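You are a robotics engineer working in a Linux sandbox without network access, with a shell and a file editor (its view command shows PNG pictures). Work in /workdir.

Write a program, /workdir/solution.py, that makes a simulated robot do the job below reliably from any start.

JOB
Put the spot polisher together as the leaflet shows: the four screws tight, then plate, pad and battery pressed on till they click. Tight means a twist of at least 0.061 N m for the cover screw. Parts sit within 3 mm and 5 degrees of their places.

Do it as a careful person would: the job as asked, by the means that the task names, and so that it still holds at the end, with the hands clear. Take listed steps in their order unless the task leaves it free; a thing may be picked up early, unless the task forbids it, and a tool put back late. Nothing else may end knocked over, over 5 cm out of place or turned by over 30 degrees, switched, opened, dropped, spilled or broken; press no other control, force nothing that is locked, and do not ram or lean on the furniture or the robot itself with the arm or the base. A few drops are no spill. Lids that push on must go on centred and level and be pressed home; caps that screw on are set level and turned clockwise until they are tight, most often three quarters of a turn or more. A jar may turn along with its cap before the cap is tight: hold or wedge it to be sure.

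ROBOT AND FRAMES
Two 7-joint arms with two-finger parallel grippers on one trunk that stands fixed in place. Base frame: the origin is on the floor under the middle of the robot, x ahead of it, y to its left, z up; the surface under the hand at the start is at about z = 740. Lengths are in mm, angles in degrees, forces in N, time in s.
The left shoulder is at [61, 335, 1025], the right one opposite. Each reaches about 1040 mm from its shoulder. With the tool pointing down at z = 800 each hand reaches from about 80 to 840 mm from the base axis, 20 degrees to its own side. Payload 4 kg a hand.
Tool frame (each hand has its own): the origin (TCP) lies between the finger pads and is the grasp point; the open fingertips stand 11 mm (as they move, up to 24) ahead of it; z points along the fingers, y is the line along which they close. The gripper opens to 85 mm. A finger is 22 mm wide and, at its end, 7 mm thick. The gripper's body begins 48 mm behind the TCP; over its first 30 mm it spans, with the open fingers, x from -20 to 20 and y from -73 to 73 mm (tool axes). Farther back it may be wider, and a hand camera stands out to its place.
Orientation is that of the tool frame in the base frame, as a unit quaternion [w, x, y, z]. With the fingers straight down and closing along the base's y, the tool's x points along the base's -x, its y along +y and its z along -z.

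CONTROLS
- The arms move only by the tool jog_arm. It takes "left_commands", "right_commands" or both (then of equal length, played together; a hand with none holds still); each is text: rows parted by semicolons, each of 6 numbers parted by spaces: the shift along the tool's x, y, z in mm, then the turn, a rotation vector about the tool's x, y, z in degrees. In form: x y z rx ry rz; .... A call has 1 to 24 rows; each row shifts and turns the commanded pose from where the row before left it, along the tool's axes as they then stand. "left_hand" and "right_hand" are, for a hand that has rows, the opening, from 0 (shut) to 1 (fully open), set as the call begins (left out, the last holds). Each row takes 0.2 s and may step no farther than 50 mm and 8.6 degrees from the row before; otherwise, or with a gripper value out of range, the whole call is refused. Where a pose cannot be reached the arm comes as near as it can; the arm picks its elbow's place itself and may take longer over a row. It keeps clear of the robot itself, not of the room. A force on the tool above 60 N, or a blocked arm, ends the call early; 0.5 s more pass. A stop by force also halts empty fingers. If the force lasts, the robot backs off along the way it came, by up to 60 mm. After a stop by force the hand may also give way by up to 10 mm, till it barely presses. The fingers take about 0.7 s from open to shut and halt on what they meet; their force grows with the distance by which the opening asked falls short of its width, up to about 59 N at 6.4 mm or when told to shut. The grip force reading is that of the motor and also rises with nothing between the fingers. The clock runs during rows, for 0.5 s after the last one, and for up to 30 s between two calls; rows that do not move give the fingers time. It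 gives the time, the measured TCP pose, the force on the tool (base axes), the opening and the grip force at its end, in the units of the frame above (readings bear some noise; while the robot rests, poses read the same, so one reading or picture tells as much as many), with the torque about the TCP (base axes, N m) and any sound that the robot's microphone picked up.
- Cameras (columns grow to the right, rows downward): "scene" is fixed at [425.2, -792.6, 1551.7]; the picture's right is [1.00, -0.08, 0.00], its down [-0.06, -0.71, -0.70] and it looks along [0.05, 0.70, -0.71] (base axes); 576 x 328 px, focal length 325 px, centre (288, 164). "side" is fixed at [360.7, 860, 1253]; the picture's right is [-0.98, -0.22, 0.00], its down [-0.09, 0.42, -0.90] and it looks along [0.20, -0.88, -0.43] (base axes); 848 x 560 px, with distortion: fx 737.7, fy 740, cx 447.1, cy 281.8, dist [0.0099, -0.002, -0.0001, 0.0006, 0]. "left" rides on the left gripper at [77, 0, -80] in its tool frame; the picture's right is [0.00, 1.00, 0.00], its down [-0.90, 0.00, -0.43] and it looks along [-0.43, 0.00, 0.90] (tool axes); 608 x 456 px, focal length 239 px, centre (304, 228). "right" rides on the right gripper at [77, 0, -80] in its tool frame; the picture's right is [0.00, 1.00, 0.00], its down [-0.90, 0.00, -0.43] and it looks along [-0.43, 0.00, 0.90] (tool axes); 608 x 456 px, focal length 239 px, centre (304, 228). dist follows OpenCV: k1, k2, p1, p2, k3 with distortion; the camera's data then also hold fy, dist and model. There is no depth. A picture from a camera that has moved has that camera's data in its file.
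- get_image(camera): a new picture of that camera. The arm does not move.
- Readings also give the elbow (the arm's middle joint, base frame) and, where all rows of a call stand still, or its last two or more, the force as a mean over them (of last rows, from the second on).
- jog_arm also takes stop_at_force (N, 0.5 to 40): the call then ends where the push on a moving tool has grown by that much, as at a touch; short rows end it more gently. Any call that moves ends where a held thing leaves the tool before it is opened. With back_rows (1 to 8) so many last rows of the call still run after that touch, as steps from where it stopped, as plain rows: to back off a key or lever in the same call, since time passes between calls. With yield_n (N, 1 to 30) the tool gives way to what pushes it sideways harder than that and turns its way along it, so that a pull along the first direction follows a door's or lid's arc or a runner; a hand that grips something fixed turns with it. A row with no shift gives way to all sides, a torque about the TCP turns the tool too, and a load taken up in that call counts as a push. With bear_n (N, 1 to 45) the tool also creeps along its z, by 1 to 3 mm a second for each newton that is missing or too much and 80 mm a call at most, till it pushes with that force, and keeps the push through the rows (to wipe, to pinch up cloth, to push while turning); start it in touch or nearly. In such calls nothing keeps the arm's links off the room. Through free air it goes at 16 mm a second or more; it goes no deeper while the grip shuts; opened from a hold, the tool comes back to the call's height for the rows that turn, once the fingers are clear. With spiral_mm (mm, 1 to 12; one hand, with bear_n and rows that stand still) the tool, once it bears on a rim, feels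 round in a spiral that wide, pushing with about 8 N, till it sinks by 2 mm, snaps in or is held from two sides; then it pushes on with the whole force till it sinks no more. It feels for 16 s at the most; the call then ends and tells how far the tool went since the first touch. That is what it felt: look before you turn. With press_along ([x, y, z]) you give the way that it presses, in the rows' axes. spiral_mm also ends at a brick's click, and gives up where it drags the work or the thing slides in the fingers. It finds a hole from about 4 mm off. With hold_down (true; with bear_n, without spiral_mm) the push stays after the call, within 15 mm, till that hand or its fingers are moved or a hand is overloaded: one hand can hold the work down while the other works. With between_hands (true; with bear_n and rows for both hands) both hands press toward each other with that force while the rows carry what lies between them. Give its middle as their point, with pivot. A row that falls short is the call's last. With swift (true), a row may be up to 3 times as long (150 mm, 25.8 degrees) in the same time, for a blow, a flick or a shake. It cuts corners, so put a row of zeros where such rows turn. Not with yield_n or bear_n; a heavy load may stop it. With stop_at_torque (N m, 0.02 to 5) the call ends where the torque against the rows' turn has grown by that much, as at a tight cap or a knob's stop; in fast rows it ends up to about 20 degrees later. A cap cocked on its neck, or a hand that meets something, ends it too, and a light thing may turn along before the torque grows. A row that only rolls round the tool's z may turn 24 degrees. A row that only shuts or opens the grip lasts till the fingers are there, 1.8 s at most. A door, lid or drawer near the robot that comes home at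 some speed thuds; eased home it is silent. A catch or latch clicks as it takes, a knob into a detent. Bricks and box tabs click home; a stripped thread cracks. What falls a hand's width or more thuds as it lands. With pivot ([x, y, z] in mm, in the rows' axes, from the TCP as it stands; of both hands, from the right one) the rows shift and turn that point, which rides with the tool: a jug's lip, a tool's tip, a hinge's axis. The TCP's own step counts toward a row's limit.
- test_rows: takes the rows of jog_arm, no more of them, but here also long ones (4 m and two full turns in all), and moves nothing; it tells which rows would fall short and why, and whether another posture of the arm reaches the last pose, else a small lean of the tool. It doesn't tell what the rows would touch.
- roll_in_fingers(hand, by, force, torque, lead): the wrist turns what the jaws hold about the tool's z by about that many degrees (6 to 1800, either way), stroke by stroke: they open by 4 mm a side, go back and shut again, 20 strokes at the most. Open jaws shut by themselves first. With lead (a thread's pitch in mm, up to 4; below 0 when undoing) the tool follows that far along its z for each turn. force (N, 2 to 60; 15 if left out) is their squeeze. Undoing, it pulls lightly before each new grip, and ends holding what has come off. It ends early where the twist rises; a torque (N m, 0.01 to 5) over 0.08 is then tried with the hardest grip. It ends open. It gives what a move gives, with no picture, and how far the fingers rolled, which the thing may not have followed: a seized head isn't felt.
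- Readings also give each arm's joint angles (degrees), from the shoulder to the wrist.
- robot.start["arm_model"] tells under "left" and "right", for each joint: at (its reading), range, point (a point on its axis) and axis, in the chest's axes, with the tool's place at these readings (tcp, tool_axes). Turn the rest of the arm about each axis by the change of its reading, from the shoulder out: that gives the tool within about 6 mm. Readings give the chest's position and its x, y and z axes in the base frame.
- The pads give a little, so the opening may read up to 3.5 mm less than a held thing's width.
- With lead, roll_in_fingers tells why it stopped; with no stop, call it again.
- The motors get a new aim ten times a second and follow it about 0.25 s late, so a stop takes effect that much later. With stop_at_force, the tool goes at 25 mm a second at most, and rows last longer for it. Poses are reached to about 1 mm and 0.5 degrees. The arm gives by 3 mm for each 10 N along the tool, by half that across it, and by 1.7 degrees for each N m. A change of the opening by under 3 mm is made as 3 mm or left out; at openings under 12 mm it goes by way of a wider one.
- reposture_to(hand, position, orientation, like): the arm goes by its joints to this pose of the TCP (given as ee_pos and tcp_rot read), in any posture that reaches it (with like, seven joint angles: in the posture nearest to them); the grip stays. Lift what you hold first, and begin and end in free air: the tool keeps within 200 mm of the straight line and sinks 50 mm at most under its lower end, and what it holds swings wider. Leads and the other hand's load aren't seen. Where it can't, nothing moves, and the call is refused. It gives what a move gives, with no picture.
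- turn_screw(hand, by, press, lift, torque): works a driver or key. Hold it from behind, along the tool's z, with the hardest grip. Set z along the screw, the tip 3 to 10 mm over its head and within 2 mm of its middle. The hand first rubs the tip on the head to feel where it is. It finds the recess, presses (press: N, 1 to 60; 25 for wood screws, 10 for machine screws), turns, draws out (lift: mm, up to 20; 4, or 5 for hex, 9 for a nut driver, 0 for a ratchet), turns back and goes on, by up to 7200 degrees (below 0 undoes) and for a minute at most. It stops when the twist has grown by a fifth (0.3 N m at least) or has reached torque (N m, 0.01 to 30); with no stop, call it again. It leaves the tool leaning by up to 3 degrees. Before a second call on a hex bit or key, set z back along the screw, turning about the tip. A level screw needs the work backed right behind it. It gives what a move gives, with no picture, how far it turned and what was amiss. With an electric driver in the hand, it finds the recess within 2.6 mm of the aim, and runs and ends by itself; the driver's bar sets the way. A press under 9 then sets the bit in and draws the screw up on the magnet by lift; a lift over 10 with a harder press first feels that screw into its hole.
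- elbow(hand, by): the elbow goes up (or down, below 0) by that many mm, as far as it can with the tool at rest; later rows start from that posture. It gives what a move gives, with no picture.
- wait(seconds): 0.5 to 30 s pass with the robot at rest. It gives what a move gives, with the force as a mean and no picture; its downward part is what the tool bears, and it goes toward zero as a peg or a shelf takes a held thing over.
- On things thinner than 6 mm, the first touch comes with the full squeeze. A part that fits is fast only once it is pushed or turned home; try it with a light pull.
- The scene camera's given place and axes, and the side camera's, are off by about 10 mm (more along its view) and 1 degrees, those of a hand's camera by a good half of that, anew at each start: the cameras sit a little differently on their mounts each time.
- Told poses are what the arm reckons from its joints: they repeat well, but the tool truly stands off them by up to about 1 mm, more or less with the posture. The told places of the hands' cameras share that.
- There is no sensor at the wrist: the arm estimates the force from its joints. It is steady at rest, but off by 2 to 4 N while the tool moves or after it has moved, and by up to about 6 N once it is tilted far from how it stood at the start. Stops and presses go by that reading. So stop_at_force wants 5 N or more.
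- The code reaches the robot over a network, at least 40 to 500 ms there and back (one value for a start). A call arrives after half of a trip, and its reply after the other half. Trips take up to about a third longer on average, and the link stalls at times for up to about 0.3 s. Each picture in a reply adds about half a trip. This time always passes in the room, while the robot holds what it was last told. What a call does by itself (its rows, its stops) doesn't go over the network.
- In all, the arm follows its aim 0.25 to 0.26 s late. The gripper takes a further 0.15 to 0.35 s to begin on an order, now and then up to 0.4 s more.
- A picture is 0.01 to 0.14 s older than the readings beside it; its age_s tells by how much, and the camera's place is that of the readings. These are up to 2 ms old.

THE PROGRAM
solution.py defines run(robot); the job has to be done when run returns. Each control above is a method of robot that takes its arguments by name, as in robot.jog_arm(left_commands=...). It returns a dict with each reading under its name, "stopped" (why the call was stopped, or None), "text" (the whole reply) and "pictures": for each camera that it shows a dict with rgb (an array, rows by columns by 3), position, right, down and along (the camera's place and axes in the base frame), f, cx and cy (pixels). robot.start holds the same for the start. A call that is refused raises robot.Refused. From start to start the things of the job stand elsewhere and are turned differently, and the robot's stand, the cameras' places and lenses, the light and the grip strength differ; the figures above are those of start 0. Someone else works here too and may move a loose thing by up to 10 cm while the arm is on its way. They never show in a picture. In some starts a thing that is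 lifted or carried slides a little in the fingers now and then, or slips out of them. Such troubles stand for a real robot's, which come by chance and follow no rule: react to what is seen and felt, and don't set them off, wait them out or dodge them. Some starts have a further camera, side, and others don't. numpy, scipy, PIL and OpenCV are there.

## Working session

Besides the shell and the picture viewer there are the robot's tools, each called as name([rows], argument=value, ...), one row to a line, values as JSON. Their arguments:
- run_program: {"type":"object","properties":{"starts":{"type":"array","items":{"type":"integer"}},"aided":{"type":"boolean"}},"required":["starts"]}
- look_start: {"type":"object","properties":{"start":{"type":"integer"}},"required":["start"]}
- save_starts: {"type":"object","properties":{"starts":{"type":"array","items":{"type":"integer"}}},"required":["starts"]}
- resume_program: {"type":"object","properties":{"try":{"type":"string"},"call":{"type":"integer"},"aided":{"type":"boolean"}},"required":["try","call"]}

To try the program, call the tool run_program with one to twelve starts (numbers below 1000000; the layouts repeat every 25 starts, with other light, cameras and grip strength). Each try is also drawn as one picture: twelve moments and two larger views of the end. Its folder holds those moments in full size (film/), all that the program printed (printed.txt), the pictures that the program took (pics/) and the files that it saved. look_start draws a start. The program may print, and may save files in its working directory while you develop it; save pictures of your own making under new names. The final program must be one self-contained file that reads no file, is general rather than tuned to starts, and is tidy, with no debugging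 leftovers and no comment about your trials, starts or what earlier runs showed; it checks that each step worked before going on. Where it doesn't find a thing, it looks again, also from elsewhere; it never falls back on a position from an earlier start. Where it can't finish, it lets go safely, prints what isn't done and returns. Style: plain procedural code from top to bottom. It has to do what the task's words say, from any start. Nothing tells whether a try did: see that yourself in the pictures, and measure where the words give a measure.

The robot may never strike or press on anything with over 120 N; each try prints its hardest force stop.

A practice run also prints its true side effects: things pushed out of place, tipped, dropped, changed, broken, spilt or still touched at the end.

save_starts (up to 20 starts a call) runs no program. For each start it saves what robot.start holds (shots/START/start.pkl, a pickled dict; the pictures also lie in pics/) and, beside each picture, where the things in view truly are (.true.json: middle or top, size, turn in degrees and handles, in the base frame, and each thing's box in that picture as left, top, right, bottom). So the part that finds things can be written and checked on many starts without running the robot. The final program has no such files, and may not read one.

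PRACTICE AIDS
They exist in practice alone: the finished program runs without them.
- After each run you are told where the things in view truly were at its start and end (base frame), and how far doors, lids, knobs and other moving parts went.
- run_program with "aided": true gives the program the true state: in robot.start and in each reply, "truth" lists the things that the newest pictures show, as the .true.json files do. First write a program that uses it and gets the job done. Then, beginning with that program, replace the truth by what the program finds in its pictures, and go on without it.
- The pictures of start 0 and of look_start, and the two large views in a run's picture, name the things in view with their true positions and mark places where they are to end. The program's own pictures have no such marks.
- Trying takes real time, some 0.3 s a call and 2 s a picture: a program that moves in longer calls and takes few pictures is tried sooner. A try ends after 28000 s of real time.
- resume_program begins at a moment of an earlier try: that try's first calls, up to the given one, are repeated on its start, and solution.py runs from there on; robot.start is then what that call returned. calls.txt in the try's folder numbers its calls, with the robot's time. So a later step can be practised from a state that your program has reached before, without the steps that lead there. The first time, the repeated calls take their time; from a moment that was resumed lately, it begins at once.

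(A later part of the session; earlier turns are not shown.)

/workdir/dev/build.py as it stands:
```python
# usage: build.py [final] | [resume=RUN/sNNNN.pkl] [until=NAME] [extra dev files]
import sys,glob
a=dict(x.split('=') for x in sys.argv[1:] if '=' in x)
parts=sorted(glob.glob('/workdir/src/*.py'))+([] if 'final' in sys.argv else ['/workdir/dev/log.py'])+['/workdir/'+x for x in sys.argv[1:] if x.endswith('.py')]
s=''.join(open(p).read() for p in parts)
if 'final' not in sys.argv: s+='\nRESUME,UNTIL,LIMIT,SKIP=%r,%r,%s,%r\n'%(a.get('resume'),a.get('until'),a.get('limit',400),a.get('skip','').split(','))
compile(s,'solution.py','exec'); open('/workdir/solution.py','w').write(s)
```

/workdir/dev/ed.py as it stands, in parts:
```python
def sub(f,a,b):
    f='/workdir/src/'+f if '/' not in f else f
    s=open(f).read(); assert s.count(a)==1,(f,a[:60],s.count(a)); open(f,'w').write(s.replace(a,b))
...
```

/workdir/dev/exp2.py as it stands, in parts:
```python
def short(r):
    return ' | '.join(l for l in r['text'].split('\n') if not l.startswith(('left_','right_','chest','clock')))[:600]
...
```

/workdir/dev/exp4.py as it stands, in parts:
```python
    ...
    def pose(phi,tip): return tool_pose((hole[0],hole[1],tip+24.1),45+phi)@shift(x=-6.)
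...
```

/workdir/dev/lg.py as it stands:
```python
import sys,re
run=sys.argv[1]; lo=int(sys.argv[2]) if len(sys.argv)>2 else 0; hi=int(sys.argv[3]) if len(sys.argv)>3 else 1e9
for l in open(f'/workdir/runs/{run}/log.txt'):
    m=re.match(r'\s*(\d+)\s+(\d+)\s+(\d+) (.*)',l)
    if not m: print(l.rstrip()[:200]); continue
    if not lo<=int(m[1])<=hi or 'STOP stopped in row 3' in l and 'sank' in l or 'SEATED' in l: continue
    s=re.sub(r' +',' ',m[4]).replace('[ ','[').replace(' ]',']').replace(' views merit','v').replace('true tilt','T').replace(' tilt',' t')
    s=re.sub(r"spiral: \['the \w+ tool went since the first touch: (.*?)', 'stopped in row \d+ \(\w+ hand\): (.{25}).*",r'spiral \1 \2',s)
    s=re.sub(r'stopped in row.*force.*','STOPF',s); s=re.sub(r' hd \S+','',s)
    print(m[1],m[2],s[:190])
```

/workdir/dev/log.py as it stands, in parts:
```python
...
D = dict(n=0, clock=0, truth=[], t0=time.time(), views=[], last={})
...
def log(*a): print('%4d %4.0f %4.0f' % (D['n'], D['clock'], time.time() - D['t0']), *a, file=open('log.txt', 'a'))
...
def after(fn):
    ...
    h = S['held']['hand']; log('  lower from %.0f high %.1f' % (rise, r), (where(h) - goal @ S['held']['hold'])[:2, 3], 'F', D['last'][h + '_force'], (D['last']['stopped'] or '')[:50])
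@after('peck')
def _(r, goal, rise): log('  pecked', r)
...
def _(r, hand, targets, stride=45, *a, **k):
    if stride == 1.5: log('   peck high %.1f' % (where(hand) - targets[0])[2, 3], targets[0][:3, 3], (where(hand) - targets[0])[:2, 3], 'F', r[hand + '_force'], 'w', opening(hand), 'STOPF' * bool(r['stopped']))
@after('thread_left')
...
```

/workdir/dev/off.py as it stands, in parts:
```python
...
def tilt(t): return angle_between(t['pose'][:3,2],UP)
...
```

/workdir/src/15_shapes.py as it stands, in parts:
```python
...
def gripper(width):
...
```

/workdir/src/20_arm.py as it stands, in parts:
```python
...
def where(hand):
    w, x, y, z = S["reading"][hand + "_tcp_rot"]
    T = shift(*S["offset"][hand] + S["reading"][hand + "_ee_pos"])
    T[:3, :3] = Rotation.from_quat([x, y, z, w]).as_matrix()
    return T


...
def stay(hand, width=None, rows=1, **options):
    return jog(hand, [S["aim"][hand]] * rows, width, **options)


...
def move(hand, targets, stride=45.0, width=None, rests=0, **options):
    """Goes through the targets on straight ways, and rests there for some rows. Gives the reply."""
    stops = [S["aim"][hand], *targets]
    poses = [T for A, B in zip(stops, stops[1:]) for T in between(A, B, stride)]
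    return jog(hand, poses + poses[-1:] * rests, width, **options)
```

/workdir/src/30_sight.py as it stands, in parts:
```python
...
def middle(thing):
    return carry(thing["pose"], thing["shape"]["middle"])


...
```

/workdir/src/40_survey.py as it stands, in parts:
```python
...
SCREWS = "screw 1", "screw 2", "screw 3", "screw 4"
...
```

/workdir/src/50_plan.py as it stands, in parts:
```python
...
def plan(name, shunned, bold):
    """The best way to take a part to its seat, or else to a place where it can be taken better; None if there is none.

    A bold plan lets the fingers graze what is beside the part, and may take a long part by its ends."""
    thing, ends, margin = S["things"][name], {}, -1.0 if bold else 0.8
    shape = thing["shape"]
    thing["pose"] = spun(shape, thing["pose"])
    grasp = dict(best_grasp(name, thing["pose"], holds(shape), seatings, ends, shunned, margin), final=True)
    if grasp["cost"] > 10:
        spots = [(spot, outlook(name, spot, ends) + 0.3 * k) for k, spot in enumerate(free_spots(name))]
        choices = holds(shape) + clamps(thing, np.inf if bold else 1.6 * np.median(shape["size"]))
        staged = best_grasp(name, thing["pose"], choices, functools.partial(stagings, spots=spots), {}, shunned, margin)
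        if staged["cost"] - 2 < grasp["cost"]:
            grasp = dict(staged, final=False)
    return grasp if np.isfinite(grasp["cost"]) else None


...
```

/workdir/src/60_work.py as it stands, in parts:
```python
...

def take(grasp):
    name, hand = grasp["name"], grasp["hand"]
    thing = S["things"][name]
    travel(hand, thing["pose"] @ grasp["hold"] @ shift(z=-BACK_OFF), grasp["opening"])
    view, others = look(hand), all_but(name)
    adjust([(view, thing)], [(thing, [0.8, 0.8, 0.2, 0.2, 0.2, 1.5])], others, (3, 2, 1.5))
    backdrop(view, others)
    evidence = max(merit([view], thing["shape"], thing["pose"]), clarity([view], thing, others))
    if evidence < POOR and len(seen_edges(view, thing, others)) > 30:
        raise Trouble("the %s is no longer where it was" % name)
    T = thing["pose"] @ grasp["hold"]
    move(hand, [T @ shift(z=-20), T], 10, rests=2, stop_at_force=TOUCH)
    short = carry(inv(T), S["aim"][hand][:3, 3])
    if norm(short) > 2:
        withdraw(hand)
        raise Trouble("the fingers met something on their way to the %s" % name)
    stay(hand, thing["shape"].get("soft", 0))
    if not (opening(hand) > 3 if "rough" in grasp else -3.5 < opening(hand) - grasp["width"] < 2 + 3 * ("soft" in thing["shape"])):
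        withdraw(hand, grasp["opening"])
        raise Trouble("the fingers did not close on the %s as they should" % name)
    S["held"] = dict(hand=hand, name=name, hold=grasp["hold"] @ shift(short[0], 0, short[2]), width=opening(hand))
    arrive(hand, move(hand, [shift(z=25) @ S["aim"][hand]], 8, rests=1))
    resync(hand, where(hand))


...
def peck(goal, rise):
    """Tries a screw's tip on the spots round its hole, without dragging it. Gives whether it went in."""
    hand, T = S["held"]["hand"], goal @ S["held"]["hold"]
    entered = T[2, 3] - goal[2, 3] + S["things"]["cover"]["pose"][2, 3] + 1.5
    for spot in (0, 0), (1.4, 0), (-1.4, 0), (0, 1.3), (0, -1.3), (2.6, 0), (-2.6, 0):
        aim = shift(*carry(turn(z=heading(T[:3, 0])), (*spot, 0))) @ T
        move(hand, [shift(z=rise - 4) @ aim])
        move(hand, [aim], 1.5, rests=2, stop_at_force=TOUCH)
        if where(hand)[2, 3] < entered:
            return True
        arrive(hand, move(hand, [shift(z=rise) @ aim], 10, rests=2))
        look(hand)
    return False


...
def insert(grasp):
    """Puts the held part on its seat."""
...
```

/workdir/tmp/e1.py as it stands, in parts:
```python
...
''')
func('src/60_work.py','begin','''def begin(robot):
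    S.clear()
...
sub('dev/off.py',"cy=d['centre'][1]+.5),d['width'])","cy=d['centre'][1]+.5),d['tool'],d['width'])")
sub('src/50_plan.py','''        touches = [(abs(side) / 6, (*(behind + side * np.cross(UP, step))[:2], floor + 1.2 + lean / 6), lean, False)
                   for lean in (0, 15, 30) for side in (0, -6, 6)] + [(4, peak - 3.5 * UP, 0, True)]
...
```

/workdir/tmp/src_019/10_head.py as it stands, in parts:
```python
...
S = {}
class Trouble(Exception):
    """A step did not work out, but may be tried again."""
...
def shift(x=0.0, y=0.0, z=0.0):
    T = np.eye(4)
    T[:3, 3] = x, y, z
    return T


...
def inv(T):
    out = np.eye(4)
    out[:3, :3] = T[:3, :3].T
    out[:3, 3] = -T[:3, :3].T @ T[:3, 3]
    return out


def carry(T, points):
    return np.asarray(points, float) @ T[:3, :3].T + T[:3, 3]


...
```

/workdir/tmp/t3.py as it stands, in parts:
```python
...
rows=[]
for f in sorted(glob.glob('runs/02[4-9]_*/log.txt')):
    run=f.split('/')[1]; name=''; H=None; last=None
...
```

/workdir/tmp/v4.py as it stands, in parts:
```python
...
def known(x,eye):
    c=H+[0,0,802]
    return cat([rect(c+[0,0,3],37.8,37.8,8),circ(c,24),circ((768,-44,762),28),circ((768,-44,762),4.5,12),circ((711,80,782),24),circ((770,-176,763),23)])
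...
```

```bash
cd /workdir; python3 - <<'E'
import sys; sys.path.insert(0,'dev')
from ed import *
f='src/60_work.py'
sub(f,"""        raise Trouble("the fingers met something on their way to the %s" % name)
    stay(hand, thing["shape"].get("soft", 0))
""","""        raise Trouble("the fingers met something on their way to the %s" % name)
    T = T @ shift(short[0], 0, short[2])
    if name in SCREWS:
        T = touch_table(hand, T)
    stay(hand, thing["shape"].get("soft", 0))
""")
sub(f,"""hold=grasp["hold"] @ shift(short[0], 0, short[2]), width""","""hold=inv(thing["pose"]) @ T, width""")
sub(f,"""def take(grasp):
""",'''def touch_table(hand, T):
    """Rests fingertips that are close above the table on it, so that their height is known. Gives their pose."""
    height = carry(T, gripper(8)["skin"])[:, 2].min() - S["table"]
    if height > 2:
        return T
    move(hand, [shift(z=-height - 2) @ T], 1.5, rests=2)
    return shift(z=-height) @ T


def take(grasp):
''')
sub(f,"(0, 0), (1.4, 0), (-1.4, 0), (0, 1.3), (0, -1.3), (2.6, 0), (-2.6, 0)","(0, 0), (1.8, 0), (-1.8, 0), (0, 1.6), (0, -1.6), (3.2, 0), (-3.2, 0)")
f='src/50_plan.py'
sub(f,"""    if grasp["cost"] > 10:
""","""    if name in SCREWS and tilt(thing) > 6 and middle(thing)[2] > S["table"] + 30:
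        grasp["cost"] += 20  # a screw that was taken from a perch sits askew in the fingers
    if grasp["cost"] > 10:
""")
sub('dev/log.py',"""@after('peck')""","""@after('touch_table')
def _(r, hand, T): log('  touch planned %.1f' % (T - r)[2, 3], 'found', (where(hand) - r)[:3, 3], 'F', D['last'][hand + '_force'], 'offset', S['offset'][hand])
@after('peck')""")
sub('dev/log.py',"if stride == 1.5: log(","if stride == 1.5 and k.get('stop_at_force'): log(")
E
python3 dev/build.py skip=tighten,run_down limit=900
```

```text
(no output)
```

run_program(starts=[113,116,117,118,119,123,124,121], aided=true)

```text
start 113: the program crashed; ended at 1303 s after 561 calls; force stops 0; side effects: none; picture: runs/030_start113/film.png
truly, at the start (base frame, mm): small red bearing middle [709.0, 388.0, 746.0], turned -102.0 degrees; spindle gear middle [661.0, -297.0, 780.0], turned 60.0 degrees; gear cover middle [713.0, 463.0, 751.0], turned -76.0 degrees; large blue bearing middle [731.0, 281.0, 747.0], turned 94.0 degrees; spindle spacer middle [680.0, 302.0, 744.0], turned -35.0 degrees; brass counterweight middle [554.0, 308.0, 746.0], turned 174.0 degrees; head shroud middle [463.0, 277.0, 761.0], turned -131.0 degrees; cover screw middle [667.0, -142.0, 743.0], turned -36.0 degrees; cover screw middle [520.0, -144.0, 743.0], turned 108.0 degrees; cover screw middle [367.0, 11.0, 743.0], turned -87.0 degrees; cover screw middle [415.0, -70.0, 743.0], turned -170.0 degrees; backing plate middle [712.0, 84.0, 755.0], turned 153.0 degrees; spot pad middle [708.0, -13.0, 751.0], turned 99.0 degrees; slim battery pack middle [458.0, 47.0, 769.0], turned -170.0 degrees; tee hex key middle [605.0, -245.0, 797.0], turned -90.0 degrees
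truly, at the end (base frame, mm): small red bearing middle [580.0, 190.0, 788.0], turned -124.0 degrees; spindle gear middle [580.0, 190.0, 825.0], turned 106.0 degrees; gear cover middle [580.0, 190.0, 814.0], turned -90.0 degrees; large blue bearing middle [580.0, 190.0, 825.0], turned 44.0 degrees; brass counterweight middle [580.0, 186.0, 847.0], turned -85.0 degrees; head shroud middle [580.0, 191.0, 830.0], turned -147.0 degrees; cover screw middle [553.0, 217.0, 807.0], turned 161.0 degrees; cover screw middle [607.0, 163.0, 807.0], turned -73.0 degrees; cover screw middle [553.0, 163.0, 807.0], turned -101.0 degrees; cover screw middle [607.0, 217.0, 807.0], turned 44.0 degrees; backing plate middle [580.0, 190.0, 869.0], turned -31.0 degrees; spot pad middle [649.0, 106.0, 756.0], turned 37.0 degrees; slim battery pack middle [458.0, 47.0, 769.0], turned -170.0 degrees; polisher leaflet middle [922.0, 209.0, 873.0], turned -94.0 degrees; tee hex key middle [605.0, -245.0, 797.0], turned -90.0 degrees
the pad slipped out; trying again
Traceback (most recent call last):
  File "solution.py", line 1825, in run
    try: _run(Proxy(robot))
         ~~~~^^^^^^^^^^^^^^
  File "solution.py", line 1700, in run
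    persist(*step)
    ~~~~~~~^^^^^^^
  File "solution.py", line 1812, in persist
    D['deadline'] = D['clock'] + (LIMIT if D['clock'] else 1e9); _persist(step, name, tries); D['deadline'] = 1e9
                                                                 ~~~~~~~~^^^^^^^^^^^^^^^^^^^
  File "solution.py", line 1652, in persist
    if step(name, notes):
       ~~~~^^^^^^^^^^^^^
  File "solution.py", line 1528, in mount
    locate(name)
    ~~~~~~^^^^^^
  File "solution.py", line 1078, in locate
    take_stock(hunt(), [name], least)
    ~~~~~~~~~~^^^^^^^^^^^^^^^^^^^^^^^
  File "solution.py", line 1746, in new
    t = time.time(); r = old(*a, **k); D['dt'] = time.time() - t; hook(r, *a, **k); return r
                         ~~~^^^^^^^^^
  File "solution.py", line 888, in take_stock
    found = max(filter(None, (find(name, views, TABLE, tumbled) for tumbled in attitudes)), key=lambda t: t["merit"], default=None)
  File "solution.py", line 888, in <genexpr>
    found = max(filter(None, (find(name, views, TABLE, tumbled) for tumbled in attitudes)), key=lambda t: t["merit"], default=None)
                              ~~~~^^^^^^^^^^^^^^^^^^^^^^^^^^^^^
  File "solution.py", line 842, in find
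    found = [settle(views, dict(shape=shape, pose=pose), others) for pose in search(views, shape, others, tumbled, region)]
                                                                             ~~~~~~^^^^^^^^^^^^^^^^^^^^^^^^^^^^^^^^^^^^^^^
  File "solution.py", line 778, in search
    poses = guesses(views, shape, 12000 if tumbled else 3000, tumbled, region)
  File "solution.py", line 749, in guesses
    rays = np.vstack(rays)
ValueError: need at least one array to concatenate

start 116: the program ran to its end; ended at 1103 s after 542 calls; force stops 0; side effects: none; picture: runs/030_start116/film.png
truly, at the start (base frame, mm): small red bearing middle [619.0, 339.0, 746.0], turned 158.0 degrees; spindle gear middle [820.0, 29.0, 780.0], turned 50.0 degrees; gear cover middle [532.0, 421.0, 751.0], turned -86.0 degrees; large blue bearing middle [773.0, 352.0, 747.0], turned 124.0 degrees; spindle spacer middle [731.0, 330.0, 744.0], turned -2.0 degrees; brass counterweight middle [531.0, 221.0, 746.0], turned 177.0 degrees; head shroud middle [500.0, 131.0, 761.0], turned 130.0 degrees; cover screw middle [553.0, -345.0, 743.0], turned -59.0 degrees; cover screw middle [786.0, -80.0, 743.0], turned -50.0 degrees; cover screw middle [830.0, -52.0, 743.0], turned -96.0 degrees; cover screw middle [468.0, -109.0, 743.0], turned -62.0 degrees; backing plate middle [770.0, 222.0, 755.0], turned -131.0 degrees; spot pad middle [533.0, 19.0, 751.0], turned -59.0 degrees; slim battery pack middle [417.0, -177.0, 769.0], turned -132.0 degrees; tee hex key middle [655.0, -295.0, 797.0], turned -90.0 degrees
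truly, at the end (base frame, mm): small red bearing middle [631.0, 140.0, 788.0], turned -123.0 degrees; spindle gear middle [631.0, 140.0, 825.0], turned 22.0 degrees; gear cover middle [630.0, 140.0, 814.0], turned 0.0 degrees; large blue bearing middle [631.0, 140.0, 825.0], turned 78.0 degrees; spindle spacer middle [631.0, 140.0, 837.0], turned 109.0 degrees; brass counterweight middle [631.0, 136.0, 847.0], turned -90.0 degrees; head shroud middle [630.0, 140.0, 830.0], turned 8.0 degrees; cover screw middle [603.0, 113.0, 807.0], turned -138.0 degrees; cover screw middle [657.0, 167.0, 807.0], turned -96.0 degrees; cover screw middle [603.0, 167.0, 807.0], turned 162.0 degrees; cover screw middle [657.0, 113.0, 807.0], turned -96.0 degrees; backing plate middle [631.0, 140.0, 869.0], turned -116.0 degrees; spot pad middle [631.0, 140.0, 889.0], turned 70.0 degrees; slim battery pack middle [630.0, -80.0, 809.0], turned 90.0 degrees; tee hex key middle [655.0, -295.0, 797.0], turned -90.0 degrees
The spot polisher is assembled.

start 117: the program ran to its end; ended at 1453 s after 566 calls; force stops 0; side effects: none; picture: runs/030_start117/film.png
truly, at the start (base frame, mm): small red bearing middle [450.0, 175.0, 746.0], turned -123.0 degrees; spindle gear middle [860.0, -106.0, 754.0], turned 106.0 degrees; gear cover middle [743.0, 415.0, 751.0], turned 54.0 degrees; large blue bearing middle [464.0, 128.0, 747.0], turned 19.0 degrees; spindle spacer middle [704.0, 296.0, 744.0], turned -123.0 degrees; brass counterweight middle [832.0, 214.0, 746.0], turned 96.0 degrees; head shroud middle [528.0, 63.0, 761.0], turned -101.0 degrees; cover screw middle [866.0, -3.0, 743.0], turned 16.0 degrees; cover screw middle [671.0, -343.0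, 743.0], turned -135.0 degrees; cover screw middle [587.0, -340.0, 743.0], turned -60.0 degrees; cover screw middle [884.0, -173.0, 743.0], turned -109.0 degrees; backing plate middle [769.0, -5.0, 755.0], turned -15.0 degrees; spot pad middle [460.0, -201.0, 751.0], turned 64.0 degrees; slim battery pack middle [447.0, -11.0, 769.0], turned 80.0 degrees; tee hex key middle [655.0, -245.0, 797.0], turned -90.0 degrees
truly, at the end (base frame, mm): small red bearing middle [631.0, 190.0, 788.0], turned -144.0 degrees; spindle gear middle [631.0, 190.0, 825.0], turned 13.0 degrees; gear cover middle [630.0, 190.0, 814.0], turned 0.0 degrees; large blue bearing middle [631.0, 189.0, 825.0], turned 23.0 degrees; brass counterweight middle [631.0, 185.0, 847.0], turned -90.0 degrees; head shroud middle [630.0, 189.0, 830.0], turned -95.0 degrees; cover screw middle [603.0, 217.0, 807.0], turned 107.0 degrees; cover screw middle [657.0, 163.0, 807.0], turned -115.0 degrees; cover screw middle [603.0, 163.0, 807.0], turned -71.0 degrees; cover screw middle [657.0, 217.0, 807.0], turned 129.0 degrees; backing plate middle [631.0, 190.0, 869.0], turned -43.0 degrees; spot pad middle [631.0, 190.0, 889.0], turned -176.0 degrees; slim battery pack middle [630.0, -30.0, 809.0], turned 90.0 degrees; tee hex key middle [655.0, -245.0, 797.0], turned -90.0 degrees
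The spot polisher is assembled.

start 118: the program ran to its end; ended at 1626 s after 626 calls; force stops 0; side effects: none; picture: runs/030_start118/film.png
truly, at the start (base frame, mm): small red bearing middle [771.0, 197.0, 746.0], turned -176.0 degrees; spindle gear middle [711.0, -75.0, 780.0], turned 105.0 degrees; gear cover middle [767.0, 123.0, 751.0], turned 15.0 degrees; large blue bearing middle [530.0, 435.0, 747.0], turned -31.0 degrees; spindle spacer middle [638.0, 312.0, 744.0], turned 39.0 degrees; brass counterweight middle [616.0, 207.0, 746.0], turned -47.0 degrees; head shroud middle [497.0, 115.0, 761.0], turned -167.0 degrees; cover screw middle [442.0, -216.0, 743.0], turned -175.0 degrees; cover screw middle [520.0, -236.0, 743.0], turned 99.0 degrees; cover screw middle [519.0, -162.0, 743.0], turned -157.0 degrees; cover screw middle [756.0, -141.0, 743.0], turned 141.0 degrees; backing plate middle [506.0, -97.0, 755.0], turned 139.0 degrees; spot pad middle [855.0, -307.0, 751.0], turned -17.0 degrees; slim battery pack middle [701.0, -322.0, 769.0], turned 90.0 degrees; tee hex key middle [655.0, -345.0, 797.0], turned -90.0 degrees
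truly, at the end (base frame, mm): small red bearing middle [631.0, 90.0, 788.0], turned -123.0 degrees; spindle gear middle [630.0, 90.0, 825.0], turned 145.0 degrees; gear cover middle [630.0, 90.0, 814.0], turned 0.0 degrees; large blue bearing middle [630.0, 90.0, 825.0], turned -32.0 degrees; spindle spacer middle [630.0, 90.0, 837.0], turned -84.0 degrees; brass counterweight middle [630.0, 86.0, 847.0], turned -89.0 degrees; head shroud middle [630.0, 90.0, 830.0], turned -110.0 degrees; cover screw middle [657.0, 117.0, 807.0], turned 115.0 degrees; cover screw middle [603.0, 117.0, 807.0], turned 48.0 degrees; cover screw middle [603.0, 63.0, 807.0], turned 163.0 degrees; cover screw middle [657.0, 63.0, 807.0], turned -133.0 degrees; backing plate middle [630.0, 90.0, 869.0], turned 173.0 degrees; spot pad middle [630.0, 90.0, 889.0], turned 30.0 degrees; slim battery pack middle [630.0, -130.0, 809.0], turned -90.0 degrees; tee hex key middle [654.0, -346.0, 797.0], turned -88.0 degrees
The spot polisher is assembled.

start 119: the program ran to its end; ended at 1593 s after 625 calls; force stops 0; side effects: none; picture: runs/030_start119/film.png
truly, at the start (base frame, mm): small red bearing middle [466.0, -214.0, 746.0], turned 135.0 degrees; spindle gear middle [643.0, -319.0, 780.0], turned 106.0 degrees; gear cover middle [559.0, 137.0, 751.0], turned 86.0 degrees; large blue bearing middle [808.0, 190.0, 747.0], turned -51.0 degrees; spindle spacer middle [749.0, -256.0, 744.0], turned 76.0 degrees; brass counterweight middle [479.0, 66.0, 746.0], turned 58.0 degrees; head shroud middle [721.0, 109.0, 761.0], turned 18.0 degrees; cover screw middle [480.0, -408.0, 743.0], turned -129.0 degrees; cover screw middle [698.0, -182.0, 743.0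], turned -83.0 degrees; cover screw middle [513.0, -246.0, 743.0], turned -116.0 degrees; cover screw middle [798.0, -301.0, 743.0], turned 50.0 degrees; backing plate middle [699.0, -63.0, 755.0], turned -37.0 degrees; spot pad middle [384.0, -250.0, 751.0], turned 67.0 degrees; slim battery pack middle [797.0, -460.0, 770.0], turned -178.0 degrees; tee hex key middle [605.0, -495.0, 797.0], turned -90.0 degrees
truly, at the end (base frame, mm): small red bearing middle [581.0, -60.0, 788.0], turned 66.0 degrees; spindle gear middle [581.0, -60.0, 825.0], turned 128.0 degrees; gear cover middle [580.0, -61.0, 814.0], turned 0.0 degrees; large blue bearing middle [581.0, -60.0, 825.0], turned -83.0 degrees; spindle spacer middle [581.0, -60.0, 837.0], turned 49.0 degrees; brass counterweight middle [581.0, -65.0, 847.0], turned -91.0 degrees; head shroud middle [580.0, -60.0, 830.0], turned -51.0 degrees; cover screw middle [607.0, -87.0, 807.0], turned -41.0 degrees; cover screw middle [553.0, -87.0, 807.0], turned 12.0 degrees; cover screw middle [553.0, -33.0, 807.0], turned 104.0 degrees; cover screw middle [607.0, -33.0, 807.0], turned 38.0 degrees; backing plate middle [581.0, -60.0, 869.0], turned 47.0 degrees; spot pad middle [581.0, -60.0, 889.0], turned -148.0 degrees; slim battery pack middle [580.0, -280.0, 809.0], turned 90.0 degrees; tee hex key middle [605.0, -495.0, 797.0], turned -90.0 degrees; red scrap tray middle [510.0, 790.0, 753.0], turned -90.0 degrees
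the spindle slipped out; trying again
the screw 2 slipped out; trying again
the fingers did not close on the screw 4 as they should; trying again
the plate slipped out; trying again
The spot polisher is assembled.

start 123: the program ran to its end; ended at 310 s after 172 calls; force stops 0; side effects: spot screw2 is still touched; picture: runs/030_start123/film.png
truly, at the start (base frame, mm): small red bearing middle [753.0, 314.0, 746.0], turned -66.0 degrees; spindle gear middle [655.0, -270.0, 780.0], turned -16.0 degrees; gear cover middle [523.0, 486.0, 751.0], turned -176.0 degrees; large blue bearing middle [416.0, 241.0, 747.0], turned 125.0 degrees; spindle spacer middle [488.0, 315.0, 744.0], turned 60.0 degrees; brass counterweight middle [679.0, 399.0, 746.0], turned 103.0 degrees; head shroud middle [778.0, 243.0, 761.0], turned -5.0 degrees; cover screw middle [774.0, -252.0, 743.0], turned -22.0 degrees; cover screw middle [478.0, -88.0, 743.0], turned 12.0 degrees; cover screw middle [493.0, -235.0, 743.0], turned 107.0 degrees; cover screw middle [556.0, -297.0, 743.0], turned 105.0 degrees; backing plate middle [454.0, 129.0, 755.0], turned -135.0 degrees; spot pad middle [730.0, 123.0, 751.0], turned -101.0 degrees; slim battery pack middle [786.0, -100.0, 769.0], turned 2.0 degrees; tee hex key middle [605.0, -245.0, 797.0], turned -90.0 degrees
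truly, at the end (base frame, mm): small red bearing middle [580.0, 190.0, 788.0], turned -3.0 degrees; spindle gear middle [580.0, 190.0, 825.0], turned 24.0 degrees; gear cover middle [580.0, 190.0, 814.0], turned 90.0 degrees; large blue bearing middle [416.0, 241.0, 747.0], turned 125.0 degrees; spindle spacer middle [488.0, 315.0, 744.0], turned 60.0 degrees; brass counterweight middle [679.0, 399.0, 746.0], turned 103.0 degrees; head shroud middle [778.0, 243.0, 761.0], turned -5.0 degrees; cover screw middle [774.0, -252.0, 743.0], turned -22.0 degrees; cover screw middle [539.0, 144.0, 978.0], turned -142.0 degrees; cover screw middle [493.0, -235.0, 743.0], turned 107.0 degrees; cover screw middle [556.0, -297.0, 743.0], turned 105.0 degrees; backing plate middle [454.0, 129.0, 755.0], turned -135.0 degrees; spot pad middle [730.0, 123.0, 751.0], turned -101.0 degrees; slim battery pack middle [786.0, -100.0, 769.0], turned 2.0 degrees; tee hex key middle [605.0, -245.0, 797.0], turned -90.0 degrees
the right arm was stopped: out of reach; trying again
a move was refused: it found no way there; nothing moved; trying again
a move was refused: it found no way there; nothing moved; trying again
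a move was refused: it found no way there; nothing moved; trying again
a move was refused: it found no way there; nothing moved; trying again
a move was refused: it found no way there; nothing moved; trying again
a move was refused: it found no way there; nothing moved; trying again
a move was refused: it found no way there; nothing moved; trying again
a move was refused: it found no way there; nothing moved; trying again
a move was refused: it found no way there; nothing moved; trying again
a move was refused: it found no way there; nothing moved; trying again
a move was refused: it found no way there; nothing moved; trying again
a move was refused: it found no way there; nothing moved; trying again
a move was refused: it found no way there; nothing moved; trying again
Stopped: the work on the screw 1 does not check out. Not done: mount screw 1, mount screw 2, mount screw 3, mount screw 4, mount blue bearing, mount spacer, mount counterweight, mount shroud, mount plate, press plate, mount pad, press pad, mount battery, press battery.
a move was refused: it found no way there; nothing moved
a move was refused: it found no way there; nothing moved
a move was refused: it found no way there; nothing moved

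start 124: the program ran to its end; ended at 1587 s after 732 calls; force stops 0; side effects: none; picture: runs/030_start124/film.png
truly, at the start (base frame, mm): small red bearing middle [685.0, -119.0, 746.0], turned -59.0 degrees; spindle gear middle [798.0, -279.0, 780.0], turned -57.0 degrees; gear cover middle [547.0, 249.0, 751.0], turned 164.0 degrees; large blue bearing middle [433.0, -29.0, 747.0], turned 153.0 degrees; spindle spacer middle [653.0, 173.0, 744.0], turned -106.0 degrees; brass counterweight middle [773.0, 163.0, 746.0], turned -84.0 degrees; head shroud middle [713.0, 77.0, 761.0], turned -1.0 degrees; cover screw middle [788.0, -368.0, 743.0], turned 174.0 degrees; cover screw middle [422.0, -124.0, 743.0], turned 82.0 degrees; cover screw middle [413.0, -159.0, 743.0], turned -126.0 degrees; cover screw middle [410.0, -333.0, 743.0], turned 169.0 degrees; backing plate middle [666.0, -43.0, 755.0], turned -38.0 degrees; spot pad middle [767.0, -125.0, 751.0], turned -13.0 degrees; slim battery pack middle [487.0, -347.0, 769.0], turned 122.0 degrees; tee hex key middle [605.0, -395.0, 797.0], turned -90.0 degrees
truly, at the end (base frame, mm): small red bearing middle [580.0, 39.0, 788.0], turned 148.0 degrees; spindle gear middle [581.0, 39.0, 825.0], turned 3.0 degrees; gear cover middle [580.0, 40.0, 814.0], turned 90.0 degrees; large blue bearing middle [580.0, 39.0, 825.0], turned 174.0 degrees; spindle spacer middle [580.0, 39.0, 837.0], turned -90.0 degrees; brass counterweight middle [580.0, 35.0, 847.0], turned -91.0 degrees; head shroud middle [581.0, 40.0, 830.0], turned 131.0 degrees; cover screw middle [553.0, 67.0, 807.0], turned -171.0 degrees; cover screw middle [553.0, 13.0, 807.0], turned 69.0 degrees;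 cover screw middle [607.0, 13.0, 807.0], turned -48.0 degrees; cover screw middle [607.0, 67.0, 807.0], turned 75.0 degrees; backing plate middle [581.0, 39.0, 869.0], turned 44.0 degrees; spot pad middle [581.0, 39.0, 889.0], turned -11.0 degrees; slim battery pack middle [580.0, -180.0, 809.0], turned 90.0 degrees; tee hex key middle [605.0, -395.0, 797.0], turned -90.0 degrees
the cover is no longer where it was; trying again
the screw 2 slipped out; trying again
the screw 3 slipped out; trying again
The spot polisher is assembled.

start 121: the program ran to its end; ended at 1218 s after 557 calls; force stops 0; side effects: none; picture: runs/030_start121/film.png
truly, at the start (base frame, mm): small red bearing middle [507.0, -71.0, 746.0], turned -82.0 degrees; spindle gear middle [808.0, -272.0, 780.0], turned -93.0 degrees; gear cover middle [666.0, 205.0, 751.0], turned 179.0 degrees; large blue bearing middle [775.0, -35.0, 747.0], turned -144.0 degrees; spindle spacer middle [698.0, 11.0, 744.0], turned -85.0 degrees; brass counterweight middle [386.0, 141.0, 746.0], turned -44.0 degrees; head shroud middle [688.0, 89.0, 761.0], turned -76.0 degrees; cover screw middle [658.0, -32.0, 743.0], turned -174.0 degrees; cover screw middle [484.0, -298.0, 743.0], turned 115.0 degrees; cover screw middle [457.0, -160.0, 743.0], turned -142.0 degrees; cover screw middle [553.0, -258.0, 743.0], turned 42.0 degrees; backing plate middle [711.0, 342.0, 755.0], turned -139.0 degrees; spot pad middle [685.0, -105.0, 751.0], turned -175.0 degrees; slim battery pack middle [599.0, -250.0, 769.0], turned 91.0 degrees; tee hex key middle [605.0, -395.0, 797.0], turned -90.0 degrees
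truly, at the end (base frame, mm): small red bearing middle [579.0, 40.0, 788.0], turned 92.0 degrees; spindle gear middle [580.0, 40.0, 825.0], turned -55.0 degrees; gear cover middle [580.0, 40.0, 814.0], turned 180.0 degrees; large blue bearing middle [580.0, 40.0, 825.0], turned -162.0 degrees; spindle spacer middle [580.0, 40.0, 837.0], turned -95.0 degrees; brass counterweight middle [580.0, 36.0, 847.0], turned -91.0 degrees; head shroud middle [579.0, 41.0, 830.0], turned 83.0 degrees; cover screw middle [553.0, 67.0, 807.0], turned 167.0 degrees; cover screw middle [553.0, 13.0, 807.0], turned 172.0 degrees; cover screw middle [607.0, 13.0, 807.0], turned -80.0 degrees; cover screw middle [607.0, 67.0, 807.0], turned 31.0 degrees; backing plate middle [580.0, 40.0, 869.0], turned 71.0 degrees; spot pad middle [580.0, 40.0, 889.0], turned -29.0 degrees; slim battery pack middle [580.0, -180.0, 809.0], turned 90.0 degrees; tee hex key middle [605.0, -395.0, 797.0], turned -90.0 degrees
The spot polisher is assembled.
```

```bash
cd /workdir; python3 dev/lg.py 030_start113 480 | grep -v "hold slid\|took\|press aim" | cut -c1-200 | head -24; echo; python3 dev/lg.py 030_start123 130 | cut -c1-200 | head -14; tail -12 runs/030_start123/jogs.txt | cut -c1-260
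```

```text
487 1155  seen pad 3v 0.79 [708.2 -14. 751.7] t 0.0 yaw 100.9 | err [0.2 -1. 0.7] T 0 yaw 99.0 2s
487 1155  plan left w32 pitch10 lean10 x-0.0 d6.3 o76/68 c1.7 [580.1 189.3 879.6] 0s
494 1172  STOP stopped in row 12 (left hand): the held thing left the tool; the commanded pose is now the measured one
494 1172 !! the pad slipped out; trying again
495 1173  heard thud
501 1185  seen pad 3v 0.09 [579.1 179.2 890.9] t 0.7 yaw 119.4 | err [-69.9 73.2 134.9] T 170 yaw 37.0 2s
526 1228 stock table 740.6 H [580.1 189.3 740.6] missing ['pad'] 5s
534 1246 stock table 740.6 H [580.1 189.3 740.6] missing ['pad'] 2s
544 1269 stock table 740.6 H [580.1 189.3 740.6] missing ['pad'] 2s
552 1283 stock table 740.6 H [580.1 189.3 740.6] missing ['pad'] 2s
561 1303 stock table 740.6 H [580.1 189.3 740.6] missing ['pad'] 2s
561 1303 Traceback (most recent call last):
  File "solution.py", line 1825, in run
    try: _run(Proxy(robot))
         ~~~~^^^^^^^^^^^^^^
  File "solution.py", line 1700, in run
    persist(*step)
    ~~~~~~~^^^^^^^
  File "solution.py", line 1812, in persist
    D['deadline'] = D['clock'] + (LIMIT if D['clock'] else 1e9); _persist(step, name, tries); D['deadline'] = 1e9
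                                                                 ~~~~~~~~^^^^^^^^^^^^^^^^^^^
  File "solution.py", line 1652, in persist
    if step(name, notes):
       ~~~~^^^^^^^^^^^^^

130 287 !! a move was refused: it found no way there; nothing moved; trying again
132 289 !! a move was refused: it found no way there; nothing moved; trying again
134 291 !! a move was refused: it found no way there; nothing moved; trying again
136 292 !! a move was refused: it found no way there; nothing moved; trying again
138 294 !! a move was refused: it found no way there; nothing moved; trying again
140 296 !! a move was refused: it found no way there; nothing moved; trying again
142 298 !! a move was refused: it found no way there; nothing moved; trying again
144 299 !! a move was refused: it found no way there; nothing moved; trying again
146 301 !! a move was refused: it found no way there; nothing moved; trying again
148 303 !! a move was refused: it found no way there; nothing moved; trying again
150 304 !! a move was refused: it found no way there; nothing moved; trying again
150 304 !! Stopped: the work on the screw 1 does not check out. Not done: mount screw 1, mount screw 2, mount screw 3, mount screw 4, mount blue bearing, mount spacer, mount counterweight, mount shr
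152 306 !! a move was refused: it found no way there; nothing moved
154 308 !! a move was refused: it found no way there; nothing moved
145 right 1 [0. 0. 0. 0. 0. 0.] {} aim0 [ 521.9  136.9 1000. ] -> [522.9 137.  999.8] F [1.2, 0.6, 1.7] w 8.1 47.7 J [  69.   33.   25.   83. -173.  -38. -171.] 
146 right 1 [0. 0. 0. 0. 0. 0.] {} aim0 [ 521.9  136.9 1000. ] -> [522.9 137.  999.8] F [1.2, 0.4, 1.8] w 8.1 47.9 J [  69.   33.   25.   83. -173.  -38. -171.] 
147 right 1 [0. 0. 0. 0. 0. 0.] {} aim0 [ 521.9  136.9 1000. ] -> [522.9 137.  999.8] F [1.2, 0.5, 1.8] w 8.1 47.6 J [  69.   33.   25.   83. -173.  -38. -171.] 
148 right 1 [0. 0. 0. 0. 0. 0.] {} aim0 [ 521.9  136.9 1000. ] -> [522.9 137.  999.8] F [1.0, 0.5, 1.6] w 8.1 47.9 J [  69.   33.   25.   83. -173.  -38. -171.] 
149 right 1 [0. 0. 0. 0. 0. 0.] {} aim0 [ 521.9  136.9 1000. ] -> [522.9 137.  999.8] F [1.2, 0.4, 1.8] w 8.1 47.7 J [  69.   33.   25.   83. -173.  -38. -171.] 
150 right 1 [0. 0. 0. 0. 0. 0.] {} aim0 [ 521.9  136.9 1000. ] -> [522.9 137.  999.8] F [1.0, 0.4, 1.8] w 8.1 47.4 J [  69.   33.   25.   83. -173.  -38. -171.] 
151 right 1 [0. 0. 0. 0. 0. 0.] {} aim0 [ 521.9  136.9 1000. ] -> [522.9 137.  999.8] F [1.1, 0.3, 1.7] w 8.1 47.8 J [  69.   33.   25.   83. -173.  -38. -171.] 
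152 right 1 [0. 0. 0. 0. 0. 0.] {} aim0 [ 521.9  136.9 1000. ] -> [522.9 137.  999.8] F [1.1, 0.3, 1.8] w 8.1 47.8 J [  69.   33.   25.   83. -173.  -38. -171.] 
153 right 1 [0. 0. 0. 0. 0. 0.] {} aim0 [ 521.9  136.9 1000. ] -> [522.9 137.  999.8] F [1.1, 0.5, 1.8] w 8.1 47.9 J [  69.   33.   25.   83. -173.  -38. -171.] 
154 right 1 [0. 0. 0. 0. 0. 0.] {} aim0 [ 521.9  136.9 1000. ] -> [522.9 137.  999.8] F [1.1, 0.5, 1.7] w 8.1 47.6 J [  69.   33.   25.   83. -173.  -38. -171.] 
155 right 1 [0. 0. 0. 0. 0. 0.] {} aim0 [ 521.9  136.9 1000. ] -> [522.9 137.  999.8] F [1.2, 0.5, 1.7] w 8.1 48.2 J [  69.   33.   25.   83. -173.  -38. -171.] 
156 right 1 [0. 0. 0. 0. 0. 0.] {} aim0 [ 521.9  136.9 1000. ] -> [522.9 137.  999.8] F [1.3, 0.4, 1.6] w 8.1 48.0 J [  69.   33.   25.   83. -173.  -38. -171.] 
```

```bash
cd /workdir; grep -h "touch planned" runs/030_*/log.txt | cut -c16-150 | head -50; sed -i 's/runs\/02\[4-9\]_/runs\/030_/' tmp/t3.py; python3 tmp/t3.py | head -24
```

```text
  touch planned 1.0 found [ 0.4  0.5 -1.2] F [-2.3, -0.3, 3.2] offset [0. 0. 0.]
  touch planned 0.9 found [-0.2 -0.2  0.6] F [-1.1, 0.0, 2.7] offset [ 0.2 -0.3  0.1]
  touch planned 1.4 found [ 0.  -0.   0.1] F [-2.3, 0.7, 4.8] offset [0.  0.2 0.5]
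  touch planned 1.3 found [-0.6  0.   1.1] F [-2.8, 0.2, 3.9] offset [0.2 0.4 0.8]
  touch planned 1.1 found [ 0.1 -0.3 -0.2] F [-0.7, -0.5, 3.2] offset [-0.  -1.   0.3]
  touch planned 1.2 found [ 0.6  0.8 -0.1] F [-2.5, 0.4, 2.8] offset [-0.5 -1.  -0.5]
  touch planned 1.1 found [ 0.4 -0.3 -0.4] F [-0.7, 0.9, 4.0] offset [ 0.1 -0.8  0.2]
  touch planned 1.4 found [0.  0.4 0.9] F [-1.3, 2.9, 7.6] offset [0.1 0.4 0.5]
  touch planned 0.0 found [-0.1  0.1  0.3] F [3.3, 1.0, 2.4] offset [-0.1  0.3  0.1]
  touch planned 1.6 found [-0.4 -0.6 -0.1] F [1.8, 2.2, 4.5] offset [ 0.3 -0.5  0. ]
  touch planned 1.0 found [-0.2  0.7  0.9] F [-2.7, -1.7, 7.6] offset [ 0.  -0.4  0.7]
  touch planned 1.6 found [ 0.2 -0.3  0.7] F [-2.4, -2.9, 2.9] offset [0.5 0.2 0.5]
  touch planned 0.8 found [-0.  -0.3 -0.9] F [-1.8, -1.6, 1.0] offset [ 0.2 -0.1  0. ]
  touch planned 1.5 found [-0.  -0.3  0.3] F [4.4, -0.3, 3.3] offset [0.  0.3 0.1]
  touch planned 1.1 found [0.1 0.6 0.4] F [-0.5, -0.3, 3.3] offset [ 0.7 -0.1  0.5]
  touch planned 1.6 found [ 0.5 -0.3  0.1] F [2.5, -0.6, 7.3] offset [ 0.1 -0.   0.3]
  touch planned 1.2 found [-0.2  0.2  0.3] F [4.9, 0.5, 9.0] offset [-0.1  0.4  0.4]
  touch planned 1.1 found [ 0.7 -0.  -0.9] F [1.7, -2.5, 3.3] offset [0.2 0.1 0. ]
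  touch planned 1.5 found [ 0.4 -0.2  0.3] F [4.6, -2.0, 5.1] offset [-0.2  0.2  0.2]
  touch planned 0.7 found [ 0.3  0.2 -0.2] F [-1.6, -0.9, 4.4] offset [-0.4 -0.2  0.1]
  touch planned 1.1 found [-0.4  0.2 -0.5] F [-0.7, -1.6, 5.2] offset [-0.2  0.  -0.9]
  touch planned 0.8 found [-0.1  0.1  0.4] F [-2.0, -1.0, 4.8] offset [-0.1  1.   0.6]
  touch planned 1.9 found [0.1 0.6 0.7] F [-1.2, 0.7, 5.8] offset [-0.8 -0.  -0.1]
  touch planned 0.0 found [0.1 0.3 0.1] F [-2.0, -1.4, 0.7] offset [-0.1 -0.2 -0.1]
  touch planned 1.7 found [ 0.   0.1 -0.2] F [-2.9, -0.1, 4.2] offset [-0.4  0.4 -0.9]
  touch planned 1.4 found [ 0.4  0.6 -0.3] F [-1.8, -0.3, 3.7] offset [-0.6  0.3 -0.1]
  touch planned 1.4 found [-0.2  0.3  0.1] F [-1.0, 0.4, 4.3] offset [-0.8  0.4 -0.8]
  touch planned 0.7 found [-0.1 -0.5 -0.7] F [-1.0, -0.4, 3.8] offset [0.  0.2 0.2]
  touch planned 1.1 found [ 0.2  0.  -0.3] F [-1.6, 0.9, 4.0] offset [ 0.1  0.2 -0.7]
  touch planned 0.6 found [ 0.2 -0.  -0.6] F [-0.2, 0.4, 3.9] offset [-0.3  0.2  0.3]
  touch planned 0.9 found [ 0.3 -0.1 -0.4] F [-3.2, -0.2, 4.8] offset [-0.1  0.6 -0.4]
  touch planned 1.1 found [ 0.6 -0.5 -0.7] F [0.1, 0.1, 3.0] offset [ 0.1  0.5 -0.1]
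  touch planned 0.6 found [0.8 0.2 0.1] F [-2.3, 0.4, 5.0] offset [-0.2  0.6 -0.2]
  touch planned 0.7 found [-0.5 -0.  -1.1] F [1.0, 1.4, 3.1] offset [ 0.3  0.  -1. ]
  touch planned 1.1 found [ 0.1 -0.2  0.8] F [-3.1, 2.2, 6.0] offset [0.2 0.1 0. ]
  touch planned 0.0 found [-0.8  0.2 -0.1] F [0.5, -0.4, 2.3] offset [-0.3 -0.2  0. ]
  touch planned 0.9 found [ 0.5 -0.3 -1.1] F [-0.1, 0.8, 4.0] offset [ 1.  -0.  -0.2]
  touch planned 0.8 found [ 0.5  0.4 -0. ] F [-1.9, -0.4, 5.6] offset [0.  0.6 0. ]
  touch planned 1.1 found [ 0.2  0.4 -0.4] F [-2.9, 0.1, 3.7] offset [ 0.3 -0.3 -0.1]
  touch planned 1.0 found [-0.5 -0.1  0.3] F [-1.4, -1.2, 7.1] offset [-0.1  0.1  0.4]
  touch planned 0.6 found [-0.3 -0.5 -0.5] F [-1.7, -2.0, 3.5] offset [-0.4 -0.6  0.7]
  touch planned 1.7 found [-0.3  0.4 -0.2] F [-0.7, -3.1, 5.3] offset [-0.1 -0.   0.2]
  touch planned 1.1 found [ 0.2 -0.2 -0.9] F [-2.5, -1.4, 4.1] offset [-0.6  0.2  0.1]
  touch planned 1.3 found [-0.2 -0.5  0.8] F [-2.2, -0.9, 6.8] offset [0.3 0.7 1.1]
  touch planned 0.9 found [0.5 0.1 0.8] F [-0.4, -2.1, 4.5] offset [0.1 0.3 0.6]
  touch planned 1.7 found [-0.1  0.2  0. ] F [0.6, -0.1, 3.2] offset [0.1 0.  0. ]
  touch planned 1.0 found [ 0.6  0.4 -0.1] F [0.3, 0.7, 1.8] offset [-0.6 -1.   0.5]
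  touch planned 1.2 found [ 0.7 -0.4 -0.1] F [0.0, 0.0, 3.7] offset [-1.  -0.1 -0.2]
  touch planned 0.6 found [ 0.5  0.3 -1. ] F [0.5, 0.2, 1.5] offset [-0.5  0.  -0.3]
  touch planned 1.2 found [ 0.4 -0.2 -0. ] F [-0.2, -0.9, 3.1] offset [-0.2 -0.  -0.9]
30 [-0.2  0.1  0.6] [0.6, 0.74, 0.5]
30/116 293 right -30 [-1.9  0.3  1.4] [-26.9  26.3] 1 10.3 0 BAD
30/121 125 right -50 [-1.4  1.  -0.5] [-27.4  27. ] 0 -0.8 0 
30/124 366 left 40 [-0.4  1.5  0.4] [25.6 27.5] 2 1.4 22 BAD
30/117 243 left -30 [0.5 1.4 1. ] [26.5 27.4] 2 9.4 0 BAD
30/117 324 left -30 [-1.2  0.4  0.7] [ 27.8 -26.6] 2 0.4 0 
30/118 276 right -30 [-0.1 -1.2  1.3] [ 26.9 -27.2] 3 0.4 0 
30/124 475 left -30 [ 0.   1.2 -0.4] [26.  27.2] 1 8.6 0 BAD
30/113 147 right -30 [-1.1  0.4  0.8] [-27.1 -27.6] 1 0.1 0 
30/118 216 right -30 [-0.4 -1.1  0.9] [ 27.6 -27.1] 1 9.6 23 BAD
30/118 327 right -30 [-0.2 -1.1  0.6] [-26.2 -28.1] 1 10.2 0 BAD
30/116 152 left 40 [ 0.1 -1.   1.1] [-26.9 -27. ] 1 -0.4 0 
30/113 321 right 40 [-0.7  0.7 -0. ] [-25.7  27.7] 1 -0.6 0 
30/113 178 left -50 [ 0.5  0.8 -0.5] [27.5 26.8] 1 0.4 0 
30/124 278 right 40 [-0.3  0.1  1.2] [-25.3  26.1] 3 8.1 0 BAD

0 [0.63, 0.74, 0.79] [0.63, 0.74, 0.79]
0.25 [0.64, 0.78, 0.72] [0.63, 0.73, 0.77]
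0.5 [0.68, 0.83, 0.69] [0.66, 0.76, 0.78]
0.75 [0.74, 0.89, 0.68] [0.73, 0.81, 0.83]
1 [0.82, 0.97, 0.71] [0.82, 0.89, 0.9]
eH [0.26, 0.42, 0.29] [ 0.1 -0.2  0.3]
030_start116 293 right -30 [-1.9  0.3  1.4] [-0.1 -0.8  1.1] [-0.4  0.3 -0.1] [-0.2  0.4  0. ]
030_start121 125 right -50 [-1.4  1.  -0.5] [ 0.3 -0.2  0.3] [ 0.9 -0.   0.4] [ 0.2 -0.1  0.4]
```

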